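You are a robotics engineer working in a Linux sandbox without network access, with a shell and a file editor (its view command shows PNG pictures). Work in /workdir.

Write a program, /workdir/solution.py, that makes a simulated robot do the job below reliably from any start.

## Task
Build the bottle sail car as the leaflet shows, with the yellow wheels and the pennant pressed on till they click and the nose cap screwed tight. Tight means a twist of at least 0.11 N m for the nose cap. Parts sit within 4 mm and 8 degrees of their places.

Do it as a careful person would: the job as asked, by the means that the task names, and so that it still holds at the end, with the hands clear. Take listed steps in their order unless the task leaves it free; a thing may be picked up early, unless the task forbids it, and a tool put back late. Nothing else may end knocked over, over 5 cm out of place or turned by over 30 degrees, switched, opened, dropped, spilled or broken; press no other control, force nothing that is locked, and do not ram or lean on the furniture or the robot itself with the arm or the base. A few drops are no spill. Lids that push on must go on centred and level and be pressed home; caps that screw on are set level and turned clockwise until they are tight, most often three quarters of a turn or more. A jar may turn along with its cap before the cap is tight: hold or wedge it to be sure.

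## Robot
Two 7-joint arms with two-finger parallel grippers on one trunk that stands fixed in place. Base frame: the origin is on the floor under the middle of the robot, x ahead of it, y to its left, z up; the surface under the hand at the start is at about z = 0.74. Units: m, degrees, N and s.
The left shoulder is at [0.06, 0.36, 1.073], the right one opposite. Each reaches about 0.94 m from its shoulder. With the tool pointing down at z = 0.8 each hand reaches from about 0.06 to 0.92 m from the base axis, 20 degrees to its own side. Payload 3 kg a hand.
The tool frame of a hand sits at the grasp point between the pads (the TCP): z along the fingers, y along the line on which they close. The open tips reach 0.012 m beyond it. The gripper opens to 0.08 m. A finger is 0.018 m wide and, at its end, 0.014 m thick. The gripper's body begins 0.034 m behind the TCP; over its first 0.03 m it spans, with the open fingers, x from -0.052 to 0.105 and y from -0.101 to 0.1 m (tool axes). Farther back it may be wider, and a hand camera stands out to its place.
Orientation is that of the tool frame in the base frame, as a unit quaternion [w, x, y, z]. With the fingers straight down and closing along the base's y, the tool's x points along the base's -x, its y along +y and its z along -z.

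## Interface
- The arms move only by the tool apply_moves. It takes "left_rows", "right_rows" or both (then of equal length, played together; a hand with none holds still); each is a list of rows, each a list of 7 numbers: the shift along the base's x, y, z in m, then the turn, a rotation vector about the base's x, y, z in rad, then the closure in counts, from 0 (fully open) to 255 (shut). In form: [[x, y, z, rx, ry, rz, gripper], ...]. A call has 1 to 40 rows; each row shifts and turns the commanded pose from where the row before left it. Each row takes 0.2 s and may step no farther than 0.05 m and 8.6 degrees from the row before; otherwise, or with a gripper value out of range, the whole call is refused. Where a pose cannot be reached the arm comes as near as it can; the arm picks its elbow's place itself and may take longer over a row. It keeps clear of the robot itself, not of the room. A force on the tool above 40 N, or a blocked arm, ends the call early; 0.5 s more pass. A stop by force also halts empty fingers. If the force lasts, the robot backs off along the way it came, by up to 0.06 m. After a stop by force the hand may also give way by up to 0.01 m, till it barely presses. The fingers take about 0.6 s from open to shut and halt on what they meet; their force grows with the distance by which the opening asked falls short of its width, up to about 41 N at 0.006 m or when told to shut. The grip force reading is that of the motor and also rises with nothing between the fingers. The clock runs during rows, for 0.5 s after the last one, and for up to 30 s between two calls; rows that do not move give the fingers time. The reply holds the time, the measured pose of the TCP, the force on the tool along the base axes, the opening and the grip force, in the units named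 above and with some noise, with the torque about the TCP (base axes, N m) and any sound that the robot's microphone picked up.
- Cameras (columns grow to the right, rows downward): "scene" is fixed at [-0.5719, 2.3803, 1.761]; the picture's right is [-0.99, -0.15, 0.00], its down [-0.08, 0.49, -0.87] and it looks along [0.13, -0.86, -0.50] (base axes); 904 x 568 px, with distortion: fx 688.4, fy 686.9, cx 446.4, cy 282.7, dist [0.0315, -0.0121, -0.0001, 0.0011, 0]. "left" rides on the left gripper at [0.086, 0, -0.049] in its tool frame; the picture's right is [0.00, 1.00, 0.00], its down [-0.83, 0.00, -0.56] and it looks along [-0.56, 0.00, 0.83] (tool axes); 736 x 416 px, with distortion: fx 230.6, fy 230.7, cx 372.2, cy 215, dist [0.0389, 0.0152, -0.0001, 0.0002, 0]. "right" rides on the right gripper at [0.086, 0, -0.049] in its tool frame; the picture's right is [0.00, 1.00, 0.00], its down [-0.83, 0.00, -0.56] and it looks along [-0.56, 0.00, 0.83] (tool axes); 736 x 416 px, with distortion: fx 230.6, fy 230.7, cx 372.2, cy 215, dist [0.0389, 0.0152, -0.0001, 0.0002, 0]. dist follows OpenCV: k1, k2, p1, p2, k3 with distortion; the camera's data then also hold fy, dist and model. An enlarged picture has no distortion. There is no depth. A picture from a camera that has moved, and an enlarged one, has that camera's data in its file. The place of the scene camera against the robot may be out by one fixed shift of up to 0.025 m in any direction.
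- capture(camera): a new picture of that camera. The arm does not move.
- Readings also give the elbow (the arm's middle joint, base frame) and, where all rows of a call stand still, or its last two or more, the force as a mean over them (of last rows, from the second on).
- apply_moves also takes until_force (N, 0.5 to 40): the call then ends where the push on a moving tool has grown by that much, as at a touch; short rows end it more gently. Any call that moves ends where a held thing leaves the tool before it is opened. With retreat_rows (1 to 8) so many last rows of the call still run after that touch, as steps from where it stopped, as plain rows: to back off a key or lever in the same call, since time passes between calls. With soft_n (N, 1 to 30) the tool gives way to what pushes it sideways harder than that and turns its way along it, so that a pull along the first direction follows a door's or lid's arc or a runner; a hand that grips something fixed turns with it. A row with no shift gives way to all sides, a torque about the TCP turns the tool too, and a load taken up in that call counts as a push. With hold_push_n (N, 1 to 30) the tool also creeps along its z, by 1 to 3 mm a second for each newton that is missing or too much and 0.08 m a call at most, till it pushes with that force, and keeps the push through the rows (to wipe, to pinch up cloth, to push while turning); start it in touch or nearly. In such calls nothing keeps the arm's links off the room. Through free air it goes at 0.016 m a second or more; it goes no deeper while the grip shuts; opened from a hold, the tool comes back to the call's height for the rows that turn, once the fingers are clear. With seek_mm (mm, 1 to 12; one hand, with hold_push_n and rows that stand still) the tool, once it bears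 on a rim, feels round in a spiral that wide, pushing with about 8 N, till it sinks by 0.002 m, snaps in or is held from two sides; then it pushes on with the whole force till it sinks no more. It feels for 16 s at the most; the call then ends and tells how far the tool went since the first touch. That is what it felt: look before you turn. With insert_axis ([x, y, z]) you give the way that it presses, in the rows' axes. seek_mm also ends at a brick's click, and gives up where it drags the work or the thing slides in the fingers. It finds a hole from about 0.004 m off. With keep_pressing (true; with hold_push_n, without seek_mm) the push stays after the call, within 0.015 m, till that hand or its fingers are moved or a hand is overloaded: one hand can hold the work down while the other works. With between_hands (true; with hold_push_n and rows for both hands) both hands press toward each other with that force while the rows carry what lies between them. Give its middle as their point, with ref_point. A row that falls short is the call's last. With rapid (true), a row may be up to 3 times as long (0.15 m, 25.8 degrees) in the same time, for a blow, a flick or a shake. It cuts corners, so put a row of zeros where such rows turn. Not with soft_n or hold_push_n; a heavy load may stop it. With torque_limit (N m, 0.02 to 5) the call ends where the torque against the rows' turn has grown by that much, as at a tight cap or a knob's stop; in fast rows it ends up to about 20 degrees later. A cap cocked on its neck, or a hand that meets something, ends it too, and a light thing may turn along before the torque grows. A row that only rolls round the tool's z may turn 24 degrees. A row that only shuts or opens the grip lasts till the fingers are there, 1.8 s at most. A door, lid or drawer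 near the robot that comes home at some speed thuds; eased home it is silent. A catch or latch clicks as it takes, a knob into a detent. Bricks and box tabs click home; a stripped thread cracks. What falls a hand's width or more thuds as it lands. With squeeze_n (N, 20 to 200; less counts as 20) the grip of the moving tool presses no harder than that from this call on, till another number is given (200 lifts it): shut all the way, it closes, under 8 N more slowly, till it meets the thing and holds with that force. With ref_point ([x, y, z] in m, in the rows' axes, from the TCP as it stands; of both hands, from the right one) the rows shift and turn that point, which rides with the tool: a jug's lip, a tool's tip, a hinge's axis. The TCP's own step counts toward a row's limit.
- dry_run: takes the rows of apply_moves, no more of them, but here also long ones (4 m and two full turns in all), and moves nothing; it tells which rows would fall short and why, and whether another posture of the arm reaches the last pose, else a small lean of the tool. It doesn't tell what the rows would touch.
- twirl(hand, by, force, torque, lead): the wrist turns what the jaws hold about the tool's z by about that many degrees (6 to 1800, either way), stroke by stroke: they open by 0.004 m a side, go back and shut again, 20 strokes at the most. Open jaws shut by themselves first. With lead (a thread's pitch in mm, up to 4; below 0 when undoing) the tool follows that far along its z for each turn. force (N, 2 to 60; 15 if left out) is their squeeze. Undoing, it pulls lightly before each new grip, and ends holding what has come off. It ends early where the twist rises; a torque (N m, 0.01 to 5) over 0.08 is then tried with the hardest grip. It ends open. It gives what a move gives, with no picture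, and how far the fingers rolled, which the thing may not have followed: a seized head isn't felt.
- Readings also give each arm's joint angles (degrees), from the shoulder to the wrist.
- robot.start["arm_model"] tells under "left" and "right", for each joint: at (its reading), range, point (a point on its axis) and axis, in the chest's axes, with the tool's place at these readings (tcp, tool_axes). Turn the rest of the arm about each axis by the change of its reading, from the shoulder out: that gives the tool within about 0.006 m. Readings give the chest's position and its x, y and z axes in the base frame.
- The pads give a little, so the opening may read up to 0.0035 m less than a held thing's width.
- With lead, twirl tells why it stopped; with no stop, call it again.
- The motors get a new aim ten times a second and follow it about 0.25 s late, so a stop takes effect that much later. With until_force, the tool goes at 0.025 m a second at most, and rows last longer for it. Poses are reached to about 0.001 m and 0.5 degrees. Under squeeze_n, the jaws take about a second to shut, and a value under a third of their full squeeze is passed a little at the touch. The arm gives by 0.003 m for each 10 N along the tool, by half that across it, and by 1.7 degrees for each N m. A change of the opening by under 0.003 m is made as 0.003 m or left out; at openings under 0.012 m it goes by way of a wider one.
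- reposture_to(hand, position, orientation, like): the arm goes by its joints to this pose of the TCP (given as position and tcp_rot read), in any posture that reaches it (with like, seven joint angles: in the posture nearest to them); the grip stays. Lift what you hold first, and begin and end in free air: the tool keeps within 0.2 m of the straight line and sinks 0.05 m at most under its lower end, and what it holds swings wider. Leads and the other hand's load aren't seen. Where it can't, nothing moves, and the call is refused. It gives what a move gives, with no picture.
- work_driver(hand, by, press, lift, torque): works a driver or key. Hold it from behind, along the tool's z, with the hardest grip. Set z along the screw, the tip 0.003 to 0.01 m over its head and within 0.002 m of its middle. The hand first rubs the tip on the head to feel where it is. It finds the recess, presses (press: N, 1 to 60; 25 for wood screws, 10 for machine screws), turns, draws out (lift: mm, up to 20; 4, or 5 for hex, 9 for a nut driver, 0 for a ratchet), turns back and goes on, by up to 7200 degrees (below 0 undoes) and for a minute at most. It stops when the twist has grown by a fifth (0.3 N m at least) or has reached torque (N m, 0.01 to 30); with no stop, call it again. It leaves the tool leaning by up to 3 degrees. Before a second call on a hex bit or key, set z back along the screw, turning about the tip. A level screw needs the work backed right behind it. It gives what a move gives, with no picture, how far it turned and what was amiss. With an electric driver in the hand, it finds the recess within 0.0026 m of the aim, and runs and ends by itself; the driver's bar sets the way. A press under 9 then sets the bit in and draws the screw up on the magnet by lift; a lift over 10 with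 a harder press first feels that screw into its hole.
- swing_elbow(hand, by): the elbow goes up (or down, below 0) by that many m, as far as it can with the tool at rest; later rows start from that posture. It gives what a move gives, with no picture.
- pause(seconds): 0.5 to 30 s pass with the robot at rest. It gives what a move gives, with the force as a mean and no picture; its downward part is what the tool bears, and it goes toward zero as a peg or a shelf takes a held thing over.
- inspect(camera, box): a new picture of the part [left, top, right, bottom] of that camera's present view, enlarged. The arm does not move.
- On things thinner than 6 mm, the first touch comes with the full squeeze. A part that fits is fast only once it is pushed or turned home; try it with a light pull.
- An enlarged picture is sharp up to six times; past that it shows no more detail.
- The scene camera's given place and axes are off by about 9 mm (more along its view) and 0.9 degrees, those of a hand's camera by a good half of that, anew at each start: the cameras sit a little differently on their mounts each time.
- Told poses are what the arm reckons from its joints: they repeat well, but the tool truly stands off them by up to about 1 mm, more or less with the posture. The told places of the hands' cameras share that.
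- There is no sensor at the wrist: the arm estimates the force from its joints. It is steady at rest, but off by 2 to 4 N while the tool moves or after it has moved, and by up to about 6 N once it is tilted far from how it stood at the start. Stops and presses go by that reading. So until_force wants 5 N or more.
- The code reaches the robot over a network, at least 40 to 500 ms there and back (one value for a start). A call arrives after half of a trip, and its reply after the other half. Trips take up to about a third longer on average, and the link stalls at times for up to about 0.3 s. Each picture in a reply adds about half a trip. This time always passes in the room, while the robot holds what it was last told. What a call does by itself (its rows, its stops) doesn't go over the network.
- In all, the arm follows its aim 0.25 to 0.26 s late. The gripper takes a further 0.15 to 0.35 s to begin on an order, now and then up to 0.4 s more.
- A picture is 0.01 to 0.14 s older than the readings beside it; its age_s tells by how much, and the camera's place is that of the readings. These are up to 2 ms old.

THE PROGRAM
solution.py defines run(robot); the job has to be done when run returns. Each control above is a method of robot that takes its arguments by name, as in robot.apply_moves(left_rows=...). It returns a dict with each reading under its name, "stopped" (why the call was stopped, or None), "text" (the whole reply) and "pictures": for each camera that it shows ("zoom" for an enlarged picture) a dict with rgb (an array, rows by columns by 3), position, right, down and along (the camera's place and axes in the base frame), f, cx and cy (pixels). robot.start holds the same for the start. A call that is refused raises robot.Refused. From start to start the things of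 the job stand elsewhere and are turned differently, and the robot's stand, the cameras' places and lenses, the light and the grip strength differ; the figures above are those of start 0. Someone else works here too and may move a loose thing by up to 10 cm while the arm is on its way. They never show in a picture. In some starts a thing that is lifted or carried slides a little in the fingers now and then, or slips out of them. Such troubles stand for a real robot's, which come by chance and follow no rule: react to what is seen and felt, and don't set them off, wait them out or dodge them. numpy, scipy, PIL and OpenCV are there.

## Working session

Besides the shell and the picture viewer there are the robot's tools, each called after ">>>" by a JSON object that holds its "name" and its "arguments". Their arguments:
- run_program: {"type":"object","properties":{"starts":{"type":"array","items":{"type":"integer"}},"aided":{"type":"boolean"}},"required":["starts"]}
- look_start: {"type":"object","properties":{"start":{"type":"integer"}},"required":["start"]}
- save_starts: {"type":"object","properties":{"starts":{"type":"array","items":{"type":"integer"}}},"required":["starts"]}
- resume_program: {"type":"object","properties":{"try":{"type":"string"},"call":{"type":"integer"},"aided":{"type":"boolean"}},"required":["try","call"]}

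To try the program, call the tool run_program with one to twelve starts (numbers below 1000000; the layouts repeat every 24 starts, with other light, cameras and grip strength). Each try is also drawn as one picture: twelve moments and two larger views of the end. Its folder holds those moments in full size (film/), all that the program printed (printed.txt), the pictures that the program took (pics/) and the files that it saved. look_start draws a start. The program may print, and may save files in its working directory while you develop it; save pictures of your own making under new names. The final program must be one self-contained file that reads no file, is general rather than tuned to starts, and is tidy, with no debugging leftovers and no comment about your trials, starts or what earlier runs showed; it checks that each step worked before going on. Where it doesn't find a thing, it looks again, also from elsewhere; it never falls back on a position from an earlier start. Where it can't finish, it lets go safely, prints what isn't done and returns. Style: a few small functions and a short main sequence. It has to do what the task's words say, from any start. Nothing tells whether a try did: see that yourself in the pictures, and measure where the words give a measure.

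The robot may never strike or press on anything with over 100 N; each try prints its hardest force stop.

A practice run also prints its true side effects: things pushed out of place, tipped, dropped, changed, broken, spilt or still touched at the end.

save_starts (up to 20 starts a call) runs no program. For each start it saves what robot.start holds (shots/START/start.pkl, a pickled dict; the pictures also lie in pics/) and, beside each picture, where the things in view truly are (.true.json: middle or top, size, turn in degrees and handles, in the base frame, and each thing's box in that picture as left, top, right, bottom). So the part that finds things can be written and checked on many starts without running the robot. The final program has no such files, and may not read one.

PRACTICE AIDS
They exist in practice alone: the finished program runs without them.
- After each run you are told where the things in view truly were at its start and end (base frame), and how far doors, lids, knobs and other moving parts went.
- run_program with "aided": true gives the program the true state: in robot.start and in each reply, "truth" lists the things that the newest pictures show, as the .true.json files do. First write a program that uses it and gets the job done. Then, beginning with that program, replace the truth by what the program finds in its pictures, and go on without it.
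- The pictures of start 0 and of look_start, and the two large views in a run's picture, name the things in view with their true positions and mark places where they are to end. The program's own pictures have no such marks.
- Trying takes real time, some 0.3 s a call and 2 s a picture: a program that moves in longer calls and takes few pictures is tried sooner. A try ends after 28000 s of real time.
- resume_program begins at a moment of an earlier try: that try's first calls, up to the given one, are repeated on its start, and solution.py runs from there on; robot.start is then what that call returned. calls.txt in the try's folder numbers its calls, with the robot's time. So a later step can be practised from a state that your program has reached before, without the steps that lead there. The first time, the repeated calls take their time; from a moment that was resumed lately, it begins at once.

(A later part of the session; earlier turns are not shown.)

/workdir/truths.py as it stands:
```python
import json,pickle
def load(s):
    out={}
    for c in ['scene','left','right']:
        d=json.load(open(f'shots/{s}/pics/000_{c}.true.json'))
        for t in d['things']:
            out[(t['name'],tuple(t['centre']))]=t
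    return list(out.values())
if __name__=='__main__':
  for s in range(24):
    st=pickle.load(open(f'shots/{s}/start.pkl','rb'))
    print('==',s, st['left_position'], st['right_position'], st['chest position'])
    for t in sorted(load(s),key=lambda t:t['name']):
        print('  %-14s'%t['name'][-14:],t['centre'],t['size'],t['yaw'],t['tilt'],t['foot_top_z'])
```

View /tmp/m0.png

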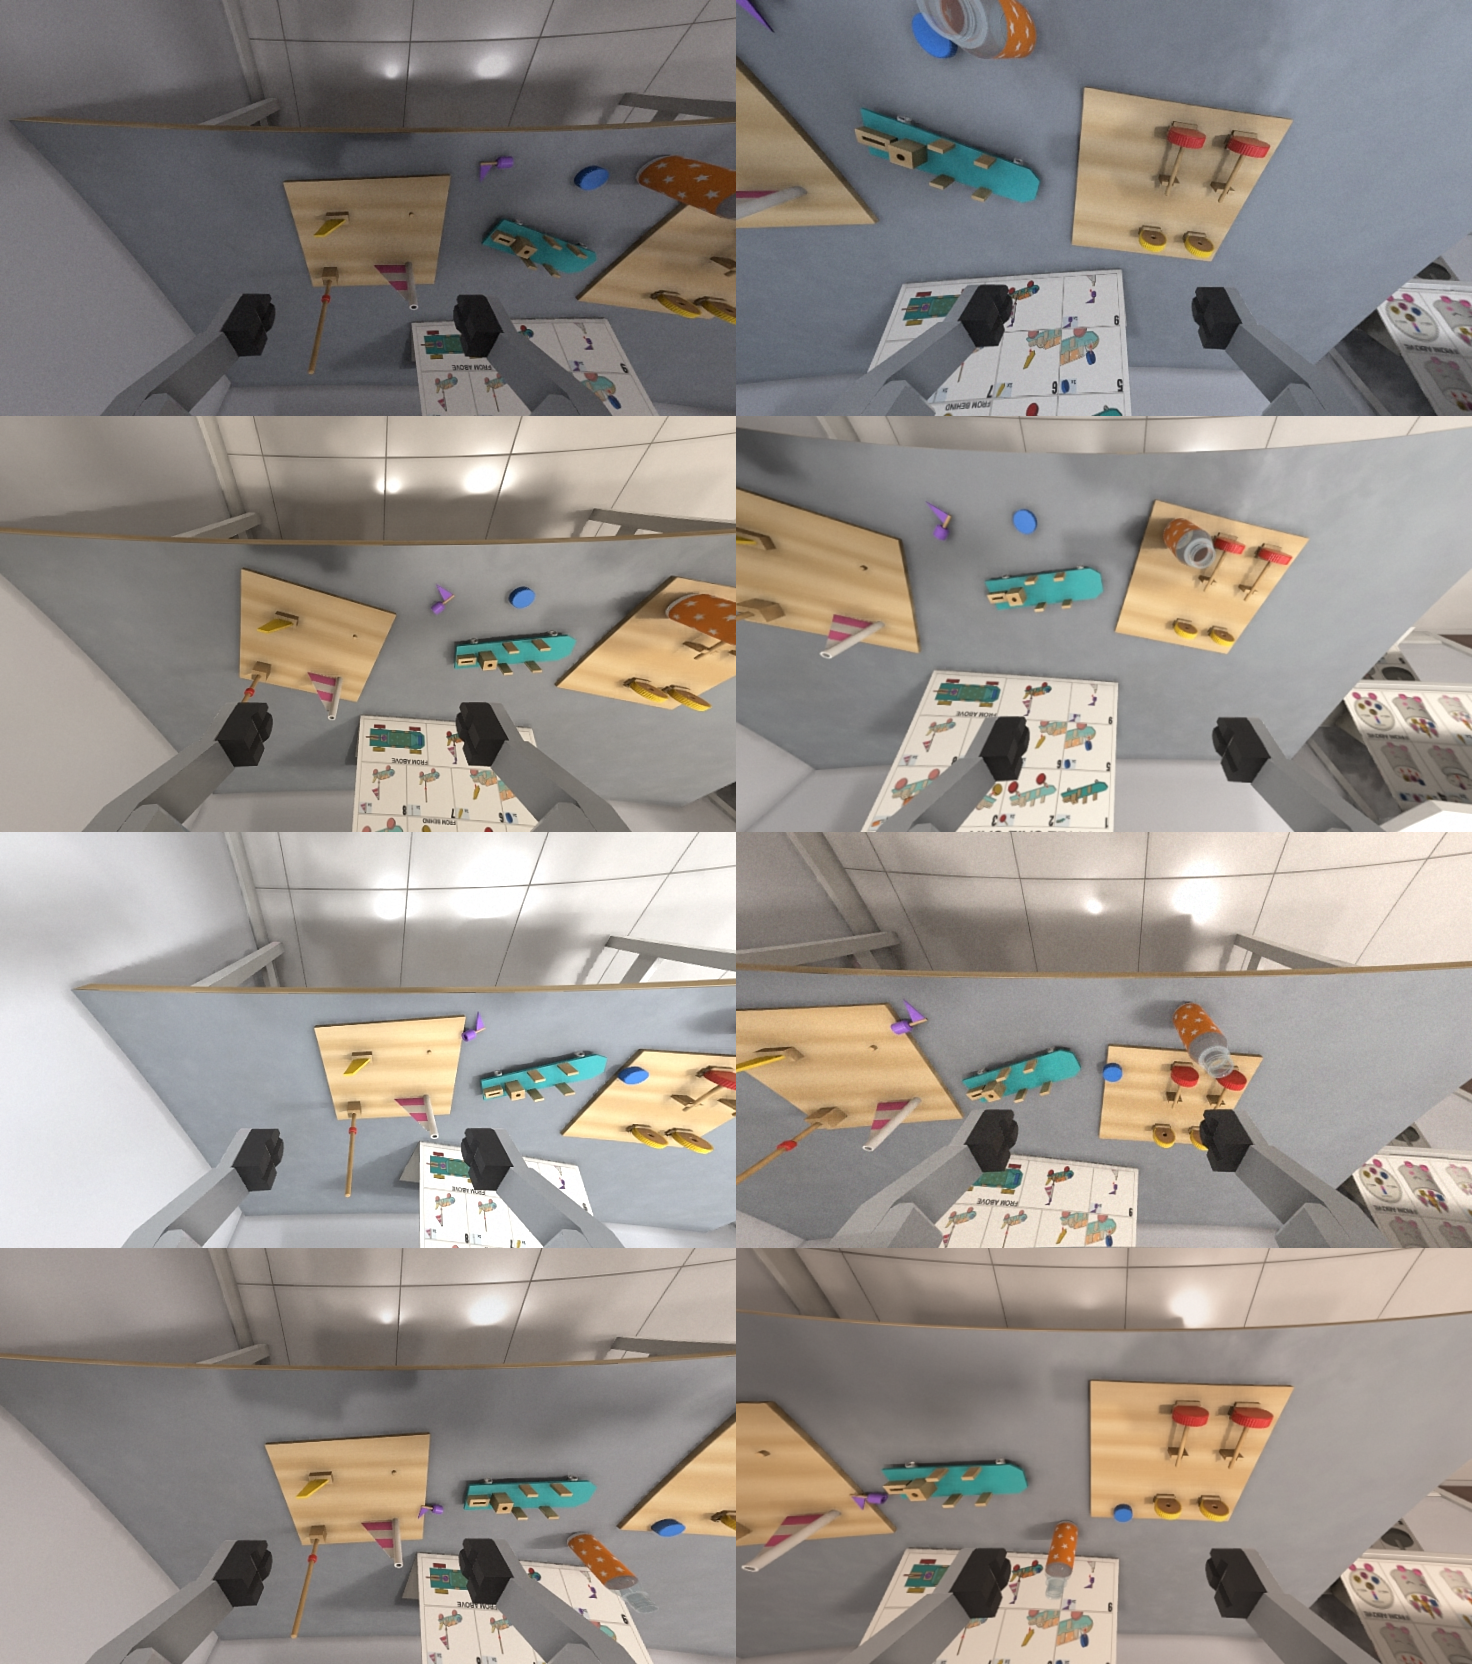

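```bash
cd /workdir; python3 -c "
from truths import *
import numpy as np
for s in range(24):
    T={}
    for t in load(s): T.setdefault(t['name'],[]).append(t)
    st=pickle.load(open(f'shots/{s}/start.pkl','rb'))
    def f(n,tilt=False):
        if n not in T: return '-'
        t=T[n][0]; c=t['centre']
        return '%.2f,%5.2f'%(c[0],c[1])+(',%.3f'%c[2] if tilt else '')+' y%4d'%t['yaw']+(' t%3d'%t['tilt'] if tilt else '')
    print('%2d'%s,'ch',f('car chassis'),'|b1',f('sail car first parts board'),'|b2',f('sail car second parts board'),'|bot',f('body bottle',1),'|cap',f('nose cap',1),'|pen',f('mast pennant',1),'|lf',f('leaflet'), np.round(st['left_position'],2), np.round(st['right_position'],2), set(T)-{'car chassis','sail car first parts board','sail car second parts board','body bottle','nose cap','mast pennant','leaflet','wheel axle','cap wheel','sail mast','striped sail','tail fin'})
"
cat > solution.py <<'E'
import numpy as np
from scipy.spatial.transform import Rotation as Rot
from PIL import Image
def run(robot):
    st=robot.start
    def pose(r,h):
        q=r[h+'_tcp_rot']; return np.array(r[h+'_position']),Rot.from_quat([q[1],q[2],q[3],q[0]])
    def go(r,h,p,R):
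        p0,R0=pose(r,h); d=np.array(p)-p0; rv=(R*R0.inv()).as_rotvec()
        n=int(max(np.linalg.norm(d)/0.04,np.degrees(np.linalg.norm(rv))/8,1))+1
        r=robot.apply_moves(**{h+'_rows':[list(d/n)+list(rv/n)+[0]]*n})
        print(r['text'], r['pictures'].keys()); return r
    D=Rot.from_quat([0,1,0,0])
    r=go(st,'right',[0.5,-0.35,1.1],D)
    r=go(r,'left',[0.76,0.02,1.02],Rot.from_euler('y',-25,degrees=True)*D)
    r=robot.capture(camera='left'); print(r['text'])
    for i,b in enumerate([[200,60,540,400],[220,100,380,220],[360,100,520,220],[220,200,380,320],[360,200,520,320]]):
        z=robot.inspect(camera='left',box=b); print(z['text'],{k:(v if k!='rgb' else v.shape) for k,v in z['pictures']['zoom'].items()})
E
```

```text
 0 ch 0.61, 0.14 y-125 |b1 0.62, 0.42 y -99 |b2 0.63,-0.17 y -88 |bot 0.92, 0.45,0.802 y -50 t  0 |cap 0.66, 0.55,0.753 y -45 t 25 |pen 0.66,-0.23,0.754 y  70 t 90 |lf - [0.51 0.23 1.  ] [ 0.54 -0.22  1.04] set()
 1 ch 0.69, 0.00 y-112 |b1 0.73, 0.27 y -98 |b2 0.68,-0.29 y -87 |bot 0.55, 0.10,0.802 y -83 t  0 |cap 0.56, 0.02,0.746 y 124 t  0 |pen 0.54,-0.12,0.745 y   3 t 90 |lf 1.01, 0.02 y -84 [0.65 0.19 1.  ] [ 0.5  -0.29  1.01] set()
 2 ch 0.68, 0.10 y -82 |b1 0.69, 0.37 y-103 |b2 0.68,-0.27 y-108 |bot 0.59, 0.32,0.811 y 161 t  0 |cap 0.57, 0.08,0.746 y  82 t  0 |pen 0.57,-0.05,0.745 y-133 t 90 |lf - [0.6  0.21 1.09] [ 0.49 -0.16  1.04] set()
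 3 ch 0.75, 0.02 y -70 |b1 0.83, 0.28 y -95 |b2 0.76,-0.26 y -86 |bot 0.65, 0.28,0.802 y  60 t  0 |cap 0.74, 0.17,0.755 y-158 t  0 |pen 0.64,-0.13,0.748 y-163 t113 |lf - [0.57 0.16 1.  ] [ 0.54 -0.29  1.04] set()
 4 ch 0.74,-0.05 y -87 |b1 0.72, 0.28 y -92 |b2 0.76,-0.34 y -86 |bot 0.87, 0.10,0.802 y-154 t  0 |cap 0.81, 0.20,0.755 y -21 t  0 |pen 0.79,-0.21,0.750 y -20 t 85 |lf - [0.6  0.18 1.  ] [ 0.56 -0.32  1.01] set()
 5 ch 0.72, 0.04 y -76 |b1 - |b2 0.74,-0.22 y -92 |bot 0.59, 0.22,0.802 y -72 t  0 |cap 0.90, 0.51,0.746 y -29 t  0 |pen 0.64,-0.12,0.754 y -23 t 90 |lf - [0.37 0.65 1.04] [ 0.53 -0.21  1.07] set()
 6 ch 0.66, 0.04 y -94 |b1 0.67, 0.32 y -87 |b2 0.72,-0.27 y -91 |bot 0.82, 0.07,0.802 y-118 t  0 |cap 0.68, 0.52,0.746 y -85 t  0 |pen 0.72,-0.21,0.754 y-122 t 90 |lf - [0.57 0.19 1.08] [ 0.58 -0.33  0.99] set()
 7 ch 0.77, 0.06 y -65 |b1 0.74, 0.33 y -94 |b2 0.70,-0.23 y -96 |bot 0.80, 0.61,0.802 y-125 t  0 |cap 0.87, 0.02,0.746 y -91 t  0 |pen 0.89,-0.31,0.745 y  87 t 90 |lf - [0.54 0.19 1.07] [ 0.55 -0.21  1.04] set()
 8 ch 0.72, 0.12 y -82 |b1 0.68, 0.41 y -99 |b2 0.66,-0.19 y -80 |bot 0.61, 0.21,0.802 y -69 t  0 |cap 0.61, 0.00,0.746 y   6 t  0 |pen 0.55,-0.15,0.754 y 175 t 90 |lf - [0.46 0.27 1.02] [ 0.62 -0.21  1.01] set()
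 9 ch 0.67,-0.03 y -85 |b1 0.69, 0.33 y-106 |b2 0.69,-0.32 y-102 |bot 0.61, 0.13,0.802 y  27 t  0 |cap 0.86, 0.10,0.746 y  89 t  0 |pen 0.57, 0.02,0.745 y-148 t 90 |lf - [0.57 0.24 1.01] [ 0.51 -0.27  1.02] set()
10 ch 0.64, 0.06 y-124 |b1 0.62, 0.35 y -75 |b2 0.64,-0.28 y-118 |bot 0.62, 0.23,0.811 y  10 t  0 |cap 0.55, 0.47,0.752 y  66 t 23 |pen 0.48,-0.01,0.745 y 174 t 90 |lf 0.93, 0.07 y -93 [0.64 0.27 1.03] [ 0.51 -0.2   1.09] set()
11 ch 0.72, 0.02 y -73 |b1 0.76, 0.28 y -88 |b2 0.77,-0.30 y -77 |bot 0.61,-0.03,0.802 y  48 t  0 |cap 0.74, 0.48,0.746 y  70 t  0 |pen 0.56,-0.22,0.745 y  99 t 90 |lf - [0.66 0.16 1.06] [ 0.5  -0.31  1.05] set()
12 ch 0.68, 0.04 y -73 |b1 0.71, 0.33 y -90 |b2 0.71,-0.28 y -73 |bot 0.53, 0.09,0.802 y -83 t  0 |cap 0.82,-0.01,0.746 y  -8 t  0 |pen 0.65,-0.30,0.754 y 170 t 90 |lf - [0.61 0.28 1.07] [ 0.47 -0.29  1.1 ] set()
13 ch 0.71,-0.01 y -83 |b1 0.72, 0.34 y-101 |b2 0.69,-0.33 y-117 |bot 0.56, 0.10,0.802 y 103 t  0 |cap 0.53, 0.31,0.746 y  59 t  0 |pen 0.64,-0.29,0.754 y  51 t 90 |lf - [0.52 0.12 1.04] [ 0.54 -0.24  1.1 ] set()
14 ch 0.75, 0.10 y -64 |b1 0.72, 0.39 y -79 |b2 0.72,-0.19 y -98 |bot 0.61, 0.14,0.802 y 135 t  0 |cap 0.91, 0.40,0.746 y 120 t  0 |pen 0.78,-0.35,0.745 y -81 t 90 |lf - [0.54 0.19 1.08] [ 0.5  -0.21  1.03] set()
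15 ch 0.77, 0.10 y -78 |b1 - |b2 0.71,-0.20 y -99 |bot 0.81, 0.65,0.802 y 107 t  0 |cap 0.64, 0.18,0.746 y -26 t  0 |pen 0.69,-0.06,0.745 y-119 t 90 |lf - [0.51 0.21 1.07] [ 0.49 -0.2   1.04] set()
16 ch 0.61, 0.14 y -94 |b1 0.62, 0.43 y -97 |b2 0.64,-0.20 y -62 |bot 0.50, 0.12,0.802 y  61 t  0 |cap 0.90, 0.43,0.746 y -99 t  0 |pen 0.62,-0.35,0.751 y  -5 t 90 |lf - [0.58 0.33 1.01] [ 0.52 -0.13  1.04] set()
17 ch 0.68, 0.07 y-120 |b1 0.65, 0.36 y -77 |b2 0.68,-0.28 y -82 |bot 0.79,-0.07,0.802 y 178 t  0 |cap 0.47, 0.34,0.746 y  31 t  0 |pen 0.49, 0.11,0.745 y 131 t 90 |lf - [0.48 0.21 1.09] [ 0.51 -0.22  1.05] set()
18 ch 0.73, 0.09 y -75 |b1 0.78, 0.36 y -84 |b2 0.76,-0.28 y -77 |bot 0.79, 0.29,0.811 y -74 t  0 |cap 0.61,-0.00,0.746 y   9 t  0 |pen 0.81,-0.06,0.745 y 130 t 90 |lf - [0.53 0.29 1.03] [ 0.66 -0.23  1.07] set()
19 ch 0.78, 0.05 y -89 |b1 - |b2 0.76,-0.23 y -84 |bot 0.85, 0.20,0.802 y  12 t  0 |cap 0.60,-0.01,0.746 y  14 t  0 |pen 0.66,-0.37,0.749 y-166 t 82 |lf - [0.49 0.21 1.09] [ 0.59 -0.27  1.06] set()
20 ch 0.68, 0.09 y -64 |b1 0.70, 0.37 y -85 |b2 0.66,-0.26 y -94 |bot 0.54, 0.17,0.802 y  60 t  0 |cap 0.53, 0.24,0.746 y  33 t  0 |pen 0.69,-0.38,0.750 y 104 t 86 |lf - [0.57 0.17 1.01] [ 0.58 -0.33  1.04] set()
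21 ch 0.79, 0.09 y -89 |b1 - |b2 0.75,-0.23 y -92 |bot 0.63, 0.20,0.802 y 144 t  0 |cap 0.80,-0.07,0.746 y  55 t  0 |pen 0.70, 0.05,0.745 y -59 t 90 |lf - [0.49 0.2  1.04] [ 0.56 -0.16  1.07] set()
22 ch 0.72,-0.02 y -93 |b1 0.69, 0.28 y -86 |b2 0.67,-0.32 y-110 |bot 0.57,-0.06,0.802 y  21 t  0 |cap 0.80, 0.07,0.746 y-110 t  0 |pen 0.81,-0.22,0.746 y  30 t 83 |lf - [0.49 0.19 1.08] [ 0.51 -0.32  1.07] set()
23 ch 0.69,-0.02 y -98 |b1 0.67, 0.34 y -92 |b2 0.65,-0.29 y -89 |bot 0.55, 0.16,0.802 y 160 t  0 |cap 0.78,-0.09,0.746 y 102 t  0 |pen 0.57, 0.04,0.745 y 141 t 90 |lf - [0.56 0.2  1.05] [ 0.54 -0.23  1.04] set()
```

>>> {"name": "run_program", "arguments": {"starts": [1]}}

```text
start 1: the program ran to its end; ended at 7 s after 8 calls; force stops 0; side effects: none; picture: runs/003_start1/film.png
truly, at the start (base frame, m): car chassis middle [0.685, 0.002, 0.762], turned -112.0 degrees; wheel axle middle [0.688, 0.356, 0.77], turned -98.0 degrees; wheel axle middle [0.677, 0.282, 0.77], turned -98.0 degrees; body bottle middle [0.547, 0.1, 0.802], turned -83.0 degrees; sail mast middle [0.752, -0.371, 0.837], turned -87.0 degrees; striped sail middle [0.733, -0.253, 0.794], turned -87.0 degrees; tail fin middle [0.623, -0.356, 0.774], turned -87.0 degrees; cap wheel middle [0.81, 0.34, 0.77], turned -98.0 degrees; cap wheel middle [0.799, 0.266, 0.77], turned -98.0 degrees; nose cap middle [0.555, 0.021, 0.746], turned 124.0 degrees; mast pennant middle [0.543, -0.118, 0.745], turned 3.0 degrees; sail car first parts board middle [0.73, 0.274, 0.756], turned -98.0 degrees; sail car second parts board middle [0.675, -0.295, 0.757], turned -87.0 degrees; leaflet middle [1.009, 0.022, 0.873], turned -84.0 degrees
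truly, at the end (base frame, m): car chassis middle [0.685, 0.002, 0.762], turned -112.0 degrees; wheel axle middle [0.688, 0.356, 0.77], turned -98.0 degrees; wheel axle middle [0.677, 0.282, 0.77], turned -98.0 degrees; body bottle middle [0.547, 0.1, 0.802], turned -83.0 degrees; sail mast middle [0.752, -0.371, 0.837], turned -87.0 degrees; striped sail middle [0.733, -0.253, 0.794], turned -87.0 degrees; tail fin middle [0.623, -0.356, 0.774], turned -87.0 degrees; cap wheel middle [0.81, 0.34, 0.77], turned -98.0 degrees; cap wheel middle [0.799, 0.266, 0.77], turned -98.0 degrees; nose cap middle [0.555, 0.021, 0.746], turned 124.0 degrees; mast pennant middle [0.543, -0.118, 0.745], turned 3.0 degrees; leaflet middle [1.009, 0.022, 0.873], turned -84.0 degrees; sail car first parts board middle [0.73, 0.274, 0.756], turned -98.0 degrees; sail car second parts board middle [0.675, -0.295, 0.757], turned -87.0 degrees
low a turn about the tool's z of: [120.0, -220.0]
chest position: [0.0003, -0.0001, 1.0731]
chest axes: [[1.0, 0.0, -0.0002], [0.0, 1.0, 0.0], [0.0002, 0.0, 1.0]] dict_keys([])
t: 3.5
left_position: [0.7601, 0.0202, 1.0204]
left_tcp_rot: [0.214, -0.002, 0.977, 0.0]
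left_ft_force: [1.4, -1.1, 1.1]
left_torque: [0.18, 0.34, -0.04]
left_width: 0.08
left_grasp_force: 0.0
left_joint angles: [26.4, 33.7, 1.2, 84.8, -18.2, 40.7, 39.1]
left_elbow: [0.278, 0.2501, 1.2899]
right_position: [0.4999, -0.3499, 1.1003]
right_tcp_rot: [0.0, 0.0, 1.0, 0.0]
right_ft_force: [0.0, -1.0, -2.1]
right_torque: [0.15, 0.06, -0.1]
right_width: 0.08
right_grasp_force: 0.0
right_joint angles: [1.1, -19.9, 0.1, 135.4, 0.0, 64.4, 1.2]
right_elbow: [0.0301, -0.3599, 1.3981]
left joints allow a turn about the tool's z of: [260.0, -110.0]
chest position: [-0.0, 0.0002, 1.0731]
chest axes: [[1.0, -0.0001, 0.0001], [0.0001, 1.0, -0.0003], [-0.0001, 0.0003, 1.0]] dict_keys([])
taken
1.25 times; it has an f, cx and cy of its own {'position': array([0.6607, 0.018 , 1.0286]), 'right': array([-9.e-04,  1.e+00,  5.e-04]), 'down': array([5.108e-01, 1.000e-04, 8.597e-01]), 'along': array([ 0.8597,  0.001 , -0.5108]), 'f': 289.2, 'cx': 370.5, 'cy': 190.5, 'age_s': 0.035, 'rgb': (416, 736, 3)}
3.50 times; it has an f, cx and cy of its own {'position': array([0.6607, 0.018 , 1.0285]), 'right': array([-9.e-04,  1.e+00,  5.e-04]), 'down': array([5.109e-01, 1.000e-04, 8.596e-01]), 'along': array([ 0.8596,  0.0011, -0.5109]), 'f': 807.9, 'cx': 616.0, 'cy': 398.4, 'age_s': 0.053, 'rgb': (416, 736, 3)}
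3.50 times; it has an f, cx and cy of its own {'position': array([0.6607, 0.018 , 1.0286]), 'right': array([-9.e-04,  1.e+00,  5.e-04]), 'down': array([5.109e-01, 1.000e-04, 8.597e-01]), 'along': array([ 0.8597,  0.0011, -0.5109]), 'f': 807.9, 'cx': 134.9, 'cy': 398.4, 'age_s': 0.037, 'rgb': (416, 736, 3)}
3.49 times; it has an f, cx and cy of its own {'position': array([0.6607, 0.018 , 1.0286]), 'right': array([-9.e-04,  1.e+00,  5.e-04]), 'down': array([5.109e-01, 1.000e-04, 8.597e-01]), 'along': array([ 0.8597,  0.001 , -0.5109]), 'f': 805.5, 'cx': 615.3, 'cy': 52.2, 'age_s': 0.035, 'rgb': (416, 736, 3)}
3.49 times; it has an f, cx and cy of its own {'position': array([0.6607, 0.018 , 1.0286]), 'right': array([-9.e-04,  1.e+00,  5.e-04]), 'down': array([5.109e-01, 1.000e-04, 8.597e-01]), 'along': array([ 0.8597,  0.001 , -0.5109]), 'f': 805.5, 'cx': 135.7, 'cy': 52.2, 'age_s': 0.033, 'rgb': (416, 736, 3)}
```

```bash
cd /workdir; ls -R runs | head -60; cat runs/003_start1/calls.txt
```

```text
runs:
003_start1

runs/003_start1:
calls.txt
film
film.png
pics
printed.txt
solution.py

runs/003_start1/film:
00_0s.png
01_0s.png
02_0s.png
03_5s.png
04_5s.png
05_5s.png
06_5s.png
07_5s.png
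08_5s.png
09_7s.png
10_7s.png
11_7s.png

runs/003_start1/pics:
000_left.json
000_left.png
000_right.json
000_right.png
000_scene.json
000_scene.png
003_left.json
003_left.png
004_zoom.json
004_zoom.png
005_zoom.json
005_zoom.png
006_zoom.json
006_zoom.png
008_zoom.json
008_zoom.png
009_zoom.json
009_zoom.png
1 1.4 s apply_moves
2 3.5 s apply_moves
3 3.9 s capture
4 4.4 s inspect
5 4.9 s inspect
6 5.5 s inspect
7 6.0 s inspect
8 6.5 s inspect
```

```bash
cd /workdir; python3 -c "
from PIL import Image
W=Image.new('RGB',(736*2,416*3))
for i,n in enumerate(['009_zoom','008_zoom','006_zoom','005_zoom','004_zoom','003_left']):
    W.paste(Image.open(f'runs/003_start1/pics/{n}.png').rotate(180),(736*(i%2),416*(i//2)))
W.save('/tmp/m.png')
"
```

```text
(no output)
```

View /tmp/m.png

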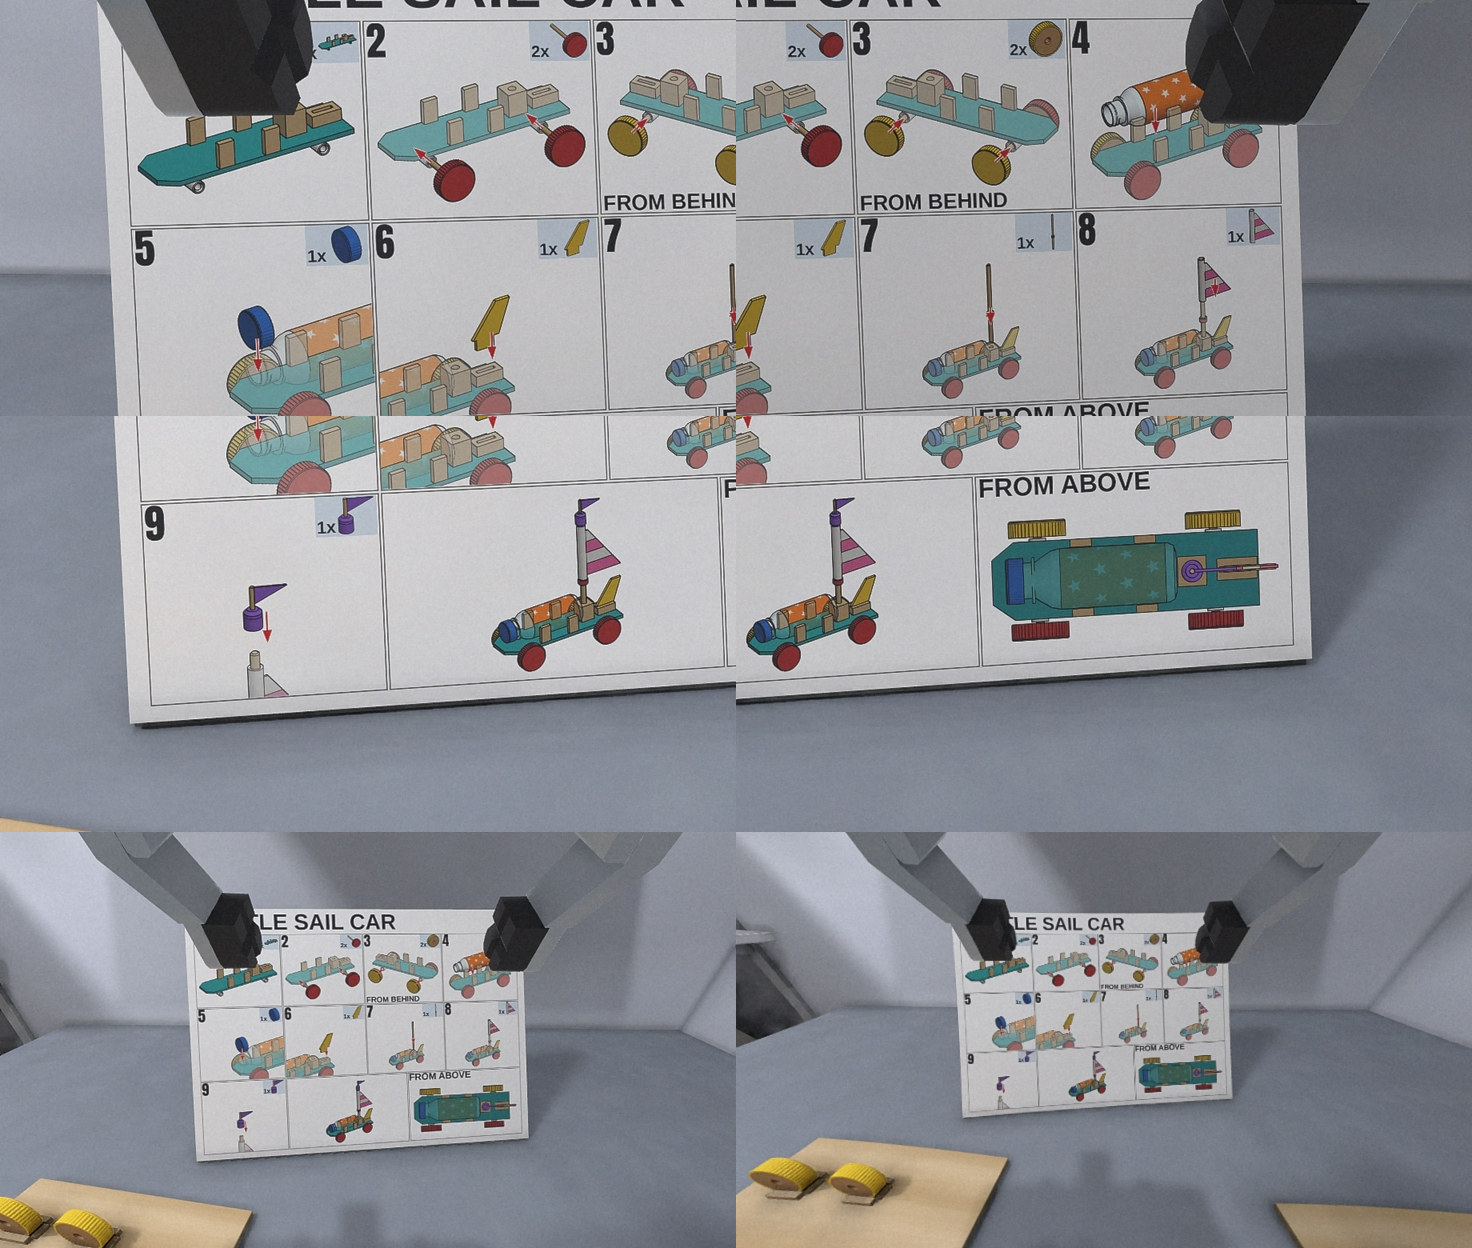

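```bash
cd /workdir; cat runs/003_start1/printed.txt | head -30
cat > solution.py <<'E'
import numpy as np
from scipy.spatial.transform import Rotation as Rot
from PIL import Image
def run(robot):
    st=robot.start
    def pose(r,h):
        q=r[h+'_tcp_rot']; return np.array(r[h+'_position']),Rot.from_quat([q[1],q[2],q[3],q[0]])
    def go(r,h,p,R):
        p0,R0=pose(r,h); d=np.array(p)-p0; rv=(R*R0.inv()).as_rotvec()
        n=int(max(np.linalg.norm(d)/0.04,np.degrees(np.linalg.norm(rv))/8,1))+1
        r=robot.apply_moves(**{h+'_rows':[list(d/n)+list(rv/n)+[0]]*n})
        return r
    D=Rot.from_quat([0,1,0,0])
    r=go(st,'right',[0.5,-0.35,1.1],D)
    r=go(r,'left',[0.78,0.0,1.06],Rot.from_euler('z',6,degrees=True)*Rot.from_euler('y',-25,degrees=True)*D)
    r=robot.capture(camera='left'); c=r['pictures']['left']
    # leaflet plane
    C=np.array([1.009,0.022,0.873])
    for i,b in enumerate([[380,225,470,275],[310,225,400,275],[250,225,340,275],[380,170,470,230],[330,170,420,230],[250,170,340,230],[380,110,470,175],[310,110,400,175],[250,110,360,175]]):
        z=robot.inspect(camera='left',box=b)
E
```

```text
t: 1.4
left_position: [0.65, 0.1944, 0.9952]
left_tcp_rot: [0.0, -0.001, 1.0, 0.0]
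left_ft_force: [0.5, -0.1, -0.3]
left_torque: [0.11, 0.0, 0.04]
left_width: 0.08
left_grasp_force: 0.1
left_joint angles: [11.4, 15.4, 4.6, 109.8, -1.5, 54.9, 16.7]
left_elbow: [0.219, 0.321, 1.3561]
right_position: [0.5001, -0.3505, 1.1004]
right_tcp_rot: [0.001, 0.0, 1.0, 0.001]
right_ft_force: [-0.5, 0.2, -1.4]
right_torque: [0.03, 0.06, -0.08]
right_width: 0.08
right_grasp_force: 0.1
right_joint angles: [1.1, -19.9, 0.1, 135.4, 0.1, 64.4, 1.1]
right_elbow: [0.0301, -0.361, 1.398]
right joints allow a turn about the tool's z of: [120.0, -220.0]
chest position: [0.0003, -0.0001, 1.0731]
chest axes: [[1.0, 0.0, -0.0002], [0.0, 1.0, 0.0], [0.0002, 0.0, 1.0]] dict_keys([])
t: 3.5
left_position: [0.7601, 0.0202, 1.0204]
left_tcp_rot: [0.214, -0.002, 0.977, 0.0]
left_ft_force: [1.4, -1.1, 1.1]
left_torque: [0.18, 0.34, -0.04]
left_width: 0.08
left_grasp_force: 0.0
left_joint angles: [26.4, 33.7, 1.2, 84.8, -18.2, 40.7, 39.1]
left_elbow: [0.278, 0.2501, 1.2899]
right_position: [0.4999, -0.3499, 1.1003]
```

>>> {"name": "run_program", "arguments": {"starts": [1]}}

```text
start 1: the program ran to its end; ended at 9 s after 12 calls; force stops 0; side effects: none; picture: runs/004_start1/film.png
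truly, at the start (base frame, m): car chassis middle [0.685, 0.002, 0.762], turned -112.0 degrees; wheel axle middle [0.688, 0.356, 0.77], turned -98.0 degrees; wheel axle middle [0.677, 0.282, 0.77], turned -98.0 degrees; body bottle middle [0.547, 0.1, 0.802], turned -83.0 degrees; sail mast middle [0.752, -0.371, 0.837], turned -87.0 degrees; striped sail middle [0.733, -0.253, 0.794], turned -87.0 degrees; tail fin middle [0.623, -0.356, 0.774], turned -87.0 degrees; cap wheel middle [0.81, 0.34, 0.77], turned -98.0 degrees; cap wheel middle [0.799, 0.266, 0.77], turned -98.0 degrees; nose cap middle [0.555, 0.021, 0.746], turned 124.0 degrees; mast pennant middle [0.543, -0.118, 0.745], turned 3.0 degrees; sail car first parts board middle [0.73, 0.274, 0.756], turned -98.0 degrees; sail car second parts board middle [0.675, -0.295, 0.757], turned -87.0 degrees; leaflet middle [1.009, 0.022, 0.873], turned -84.0 degrees
truly, at the end (base frame, m): car chassis middle [0.685, 0.002, 0.762], turned -112.0 degrees; wheel axle middle [0.688, 0.356, 0.77], turned -98.0 degrees; wheel axle middle [0.677, 0.282, 0.77], turned -98.0 degrees; body bottle middle [0.547, 0.1, 0.802], turned -83.0 degrees; sail mast middle [0.752, -0.371, 0.837], turned -87.0 degrees; striped sail middle [0.733, -0.253, 0.794], turned -87.0 degrees; tail fin middle [0.623, -0.356, 0.774], turned -87.0 degrees; cap wheel middle [0.81, 0.34, 0.77], turned -98.0 degrees; cap wheel middle [0.799, 0.266, 0.77], turned -98.0 degrees; nose cap middle [0.555, 0.021, 0.746], turned 124.0 degrees; mast pennant middle [0.543, -0.118, 0.745], turned 3.0 degrees; leaflet middle [1.009, 0.022, 0.873], turned -84.0 degrees; sail car second parts board middle [0.675, -0.295, 0.757], turned -87.0 degrees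; sail car first parts board middle [0.73, 0.274, 0.756], turned -98.0 degrees
```

View /workdir/runs/003_start1/film.png

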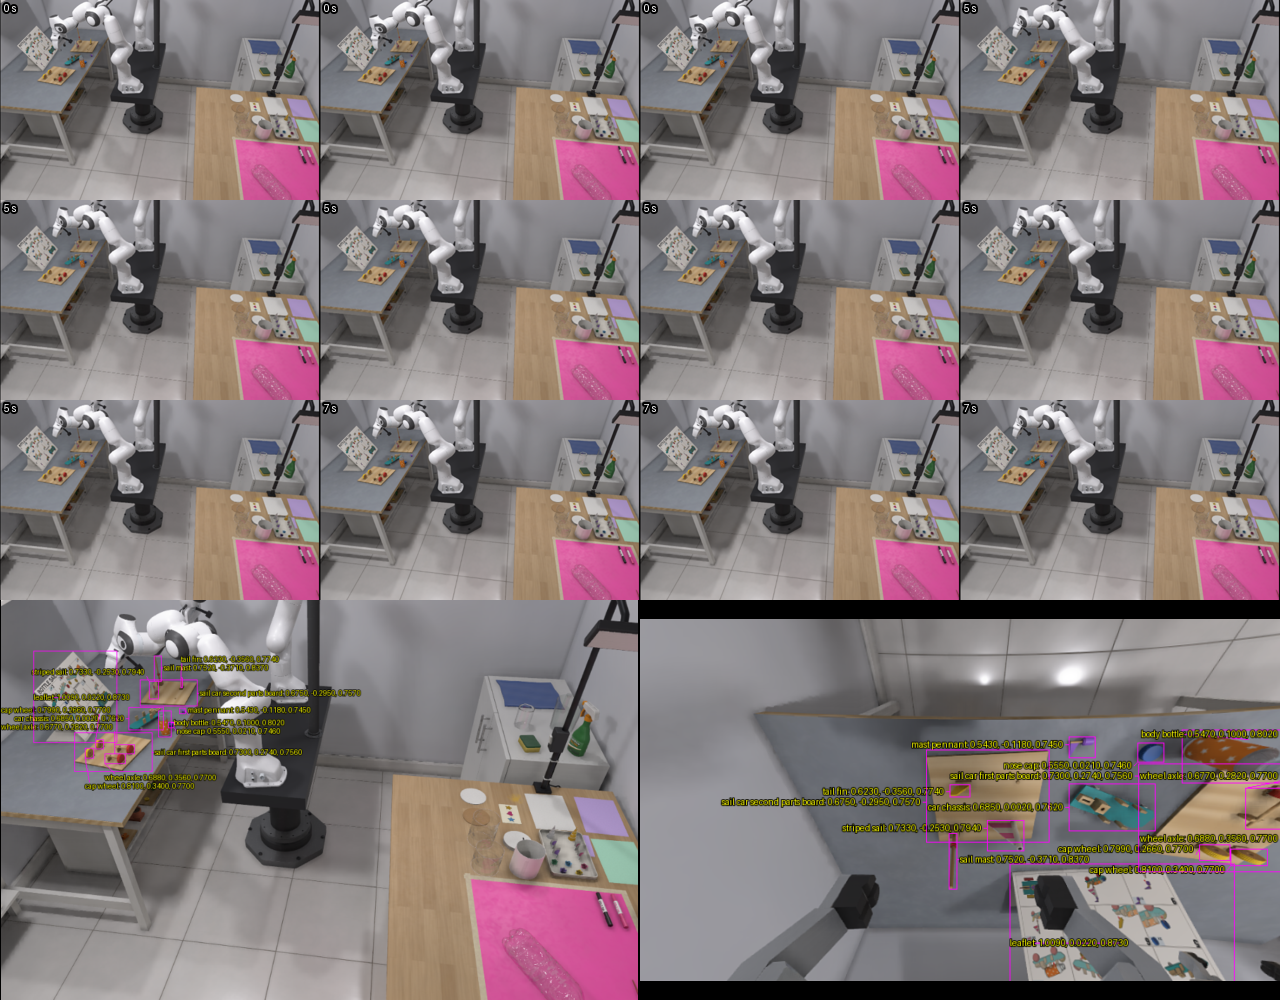

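```bash
cd /workdir; cat > mont.py <<'E'
import sys,glob
from PIL import Image
# mont.py out cols rot files...
out,cols,rot=sys.argv[1],int(sys.argv[2]),int(sys.argv[3]); fs=sys.argv[4:]
ims=[Image.open(f).convert('RGB').rotate(rot) for f in fs]
w=max(i.width for i in ims);h=max(i.height for i in ims)
W=Image.new('RGB',(w*cols,h*((len(ims)+cols-1)//cols)))
for i,m in enumerate(ims): W.paste(m,(w*(i%cols),h*(i//cols)))
W.save(out)
E
python3 mont.py /tmp/m.png 2 180 runs/004_start1/pics/*zoom.png
```

```text
(no output)
```

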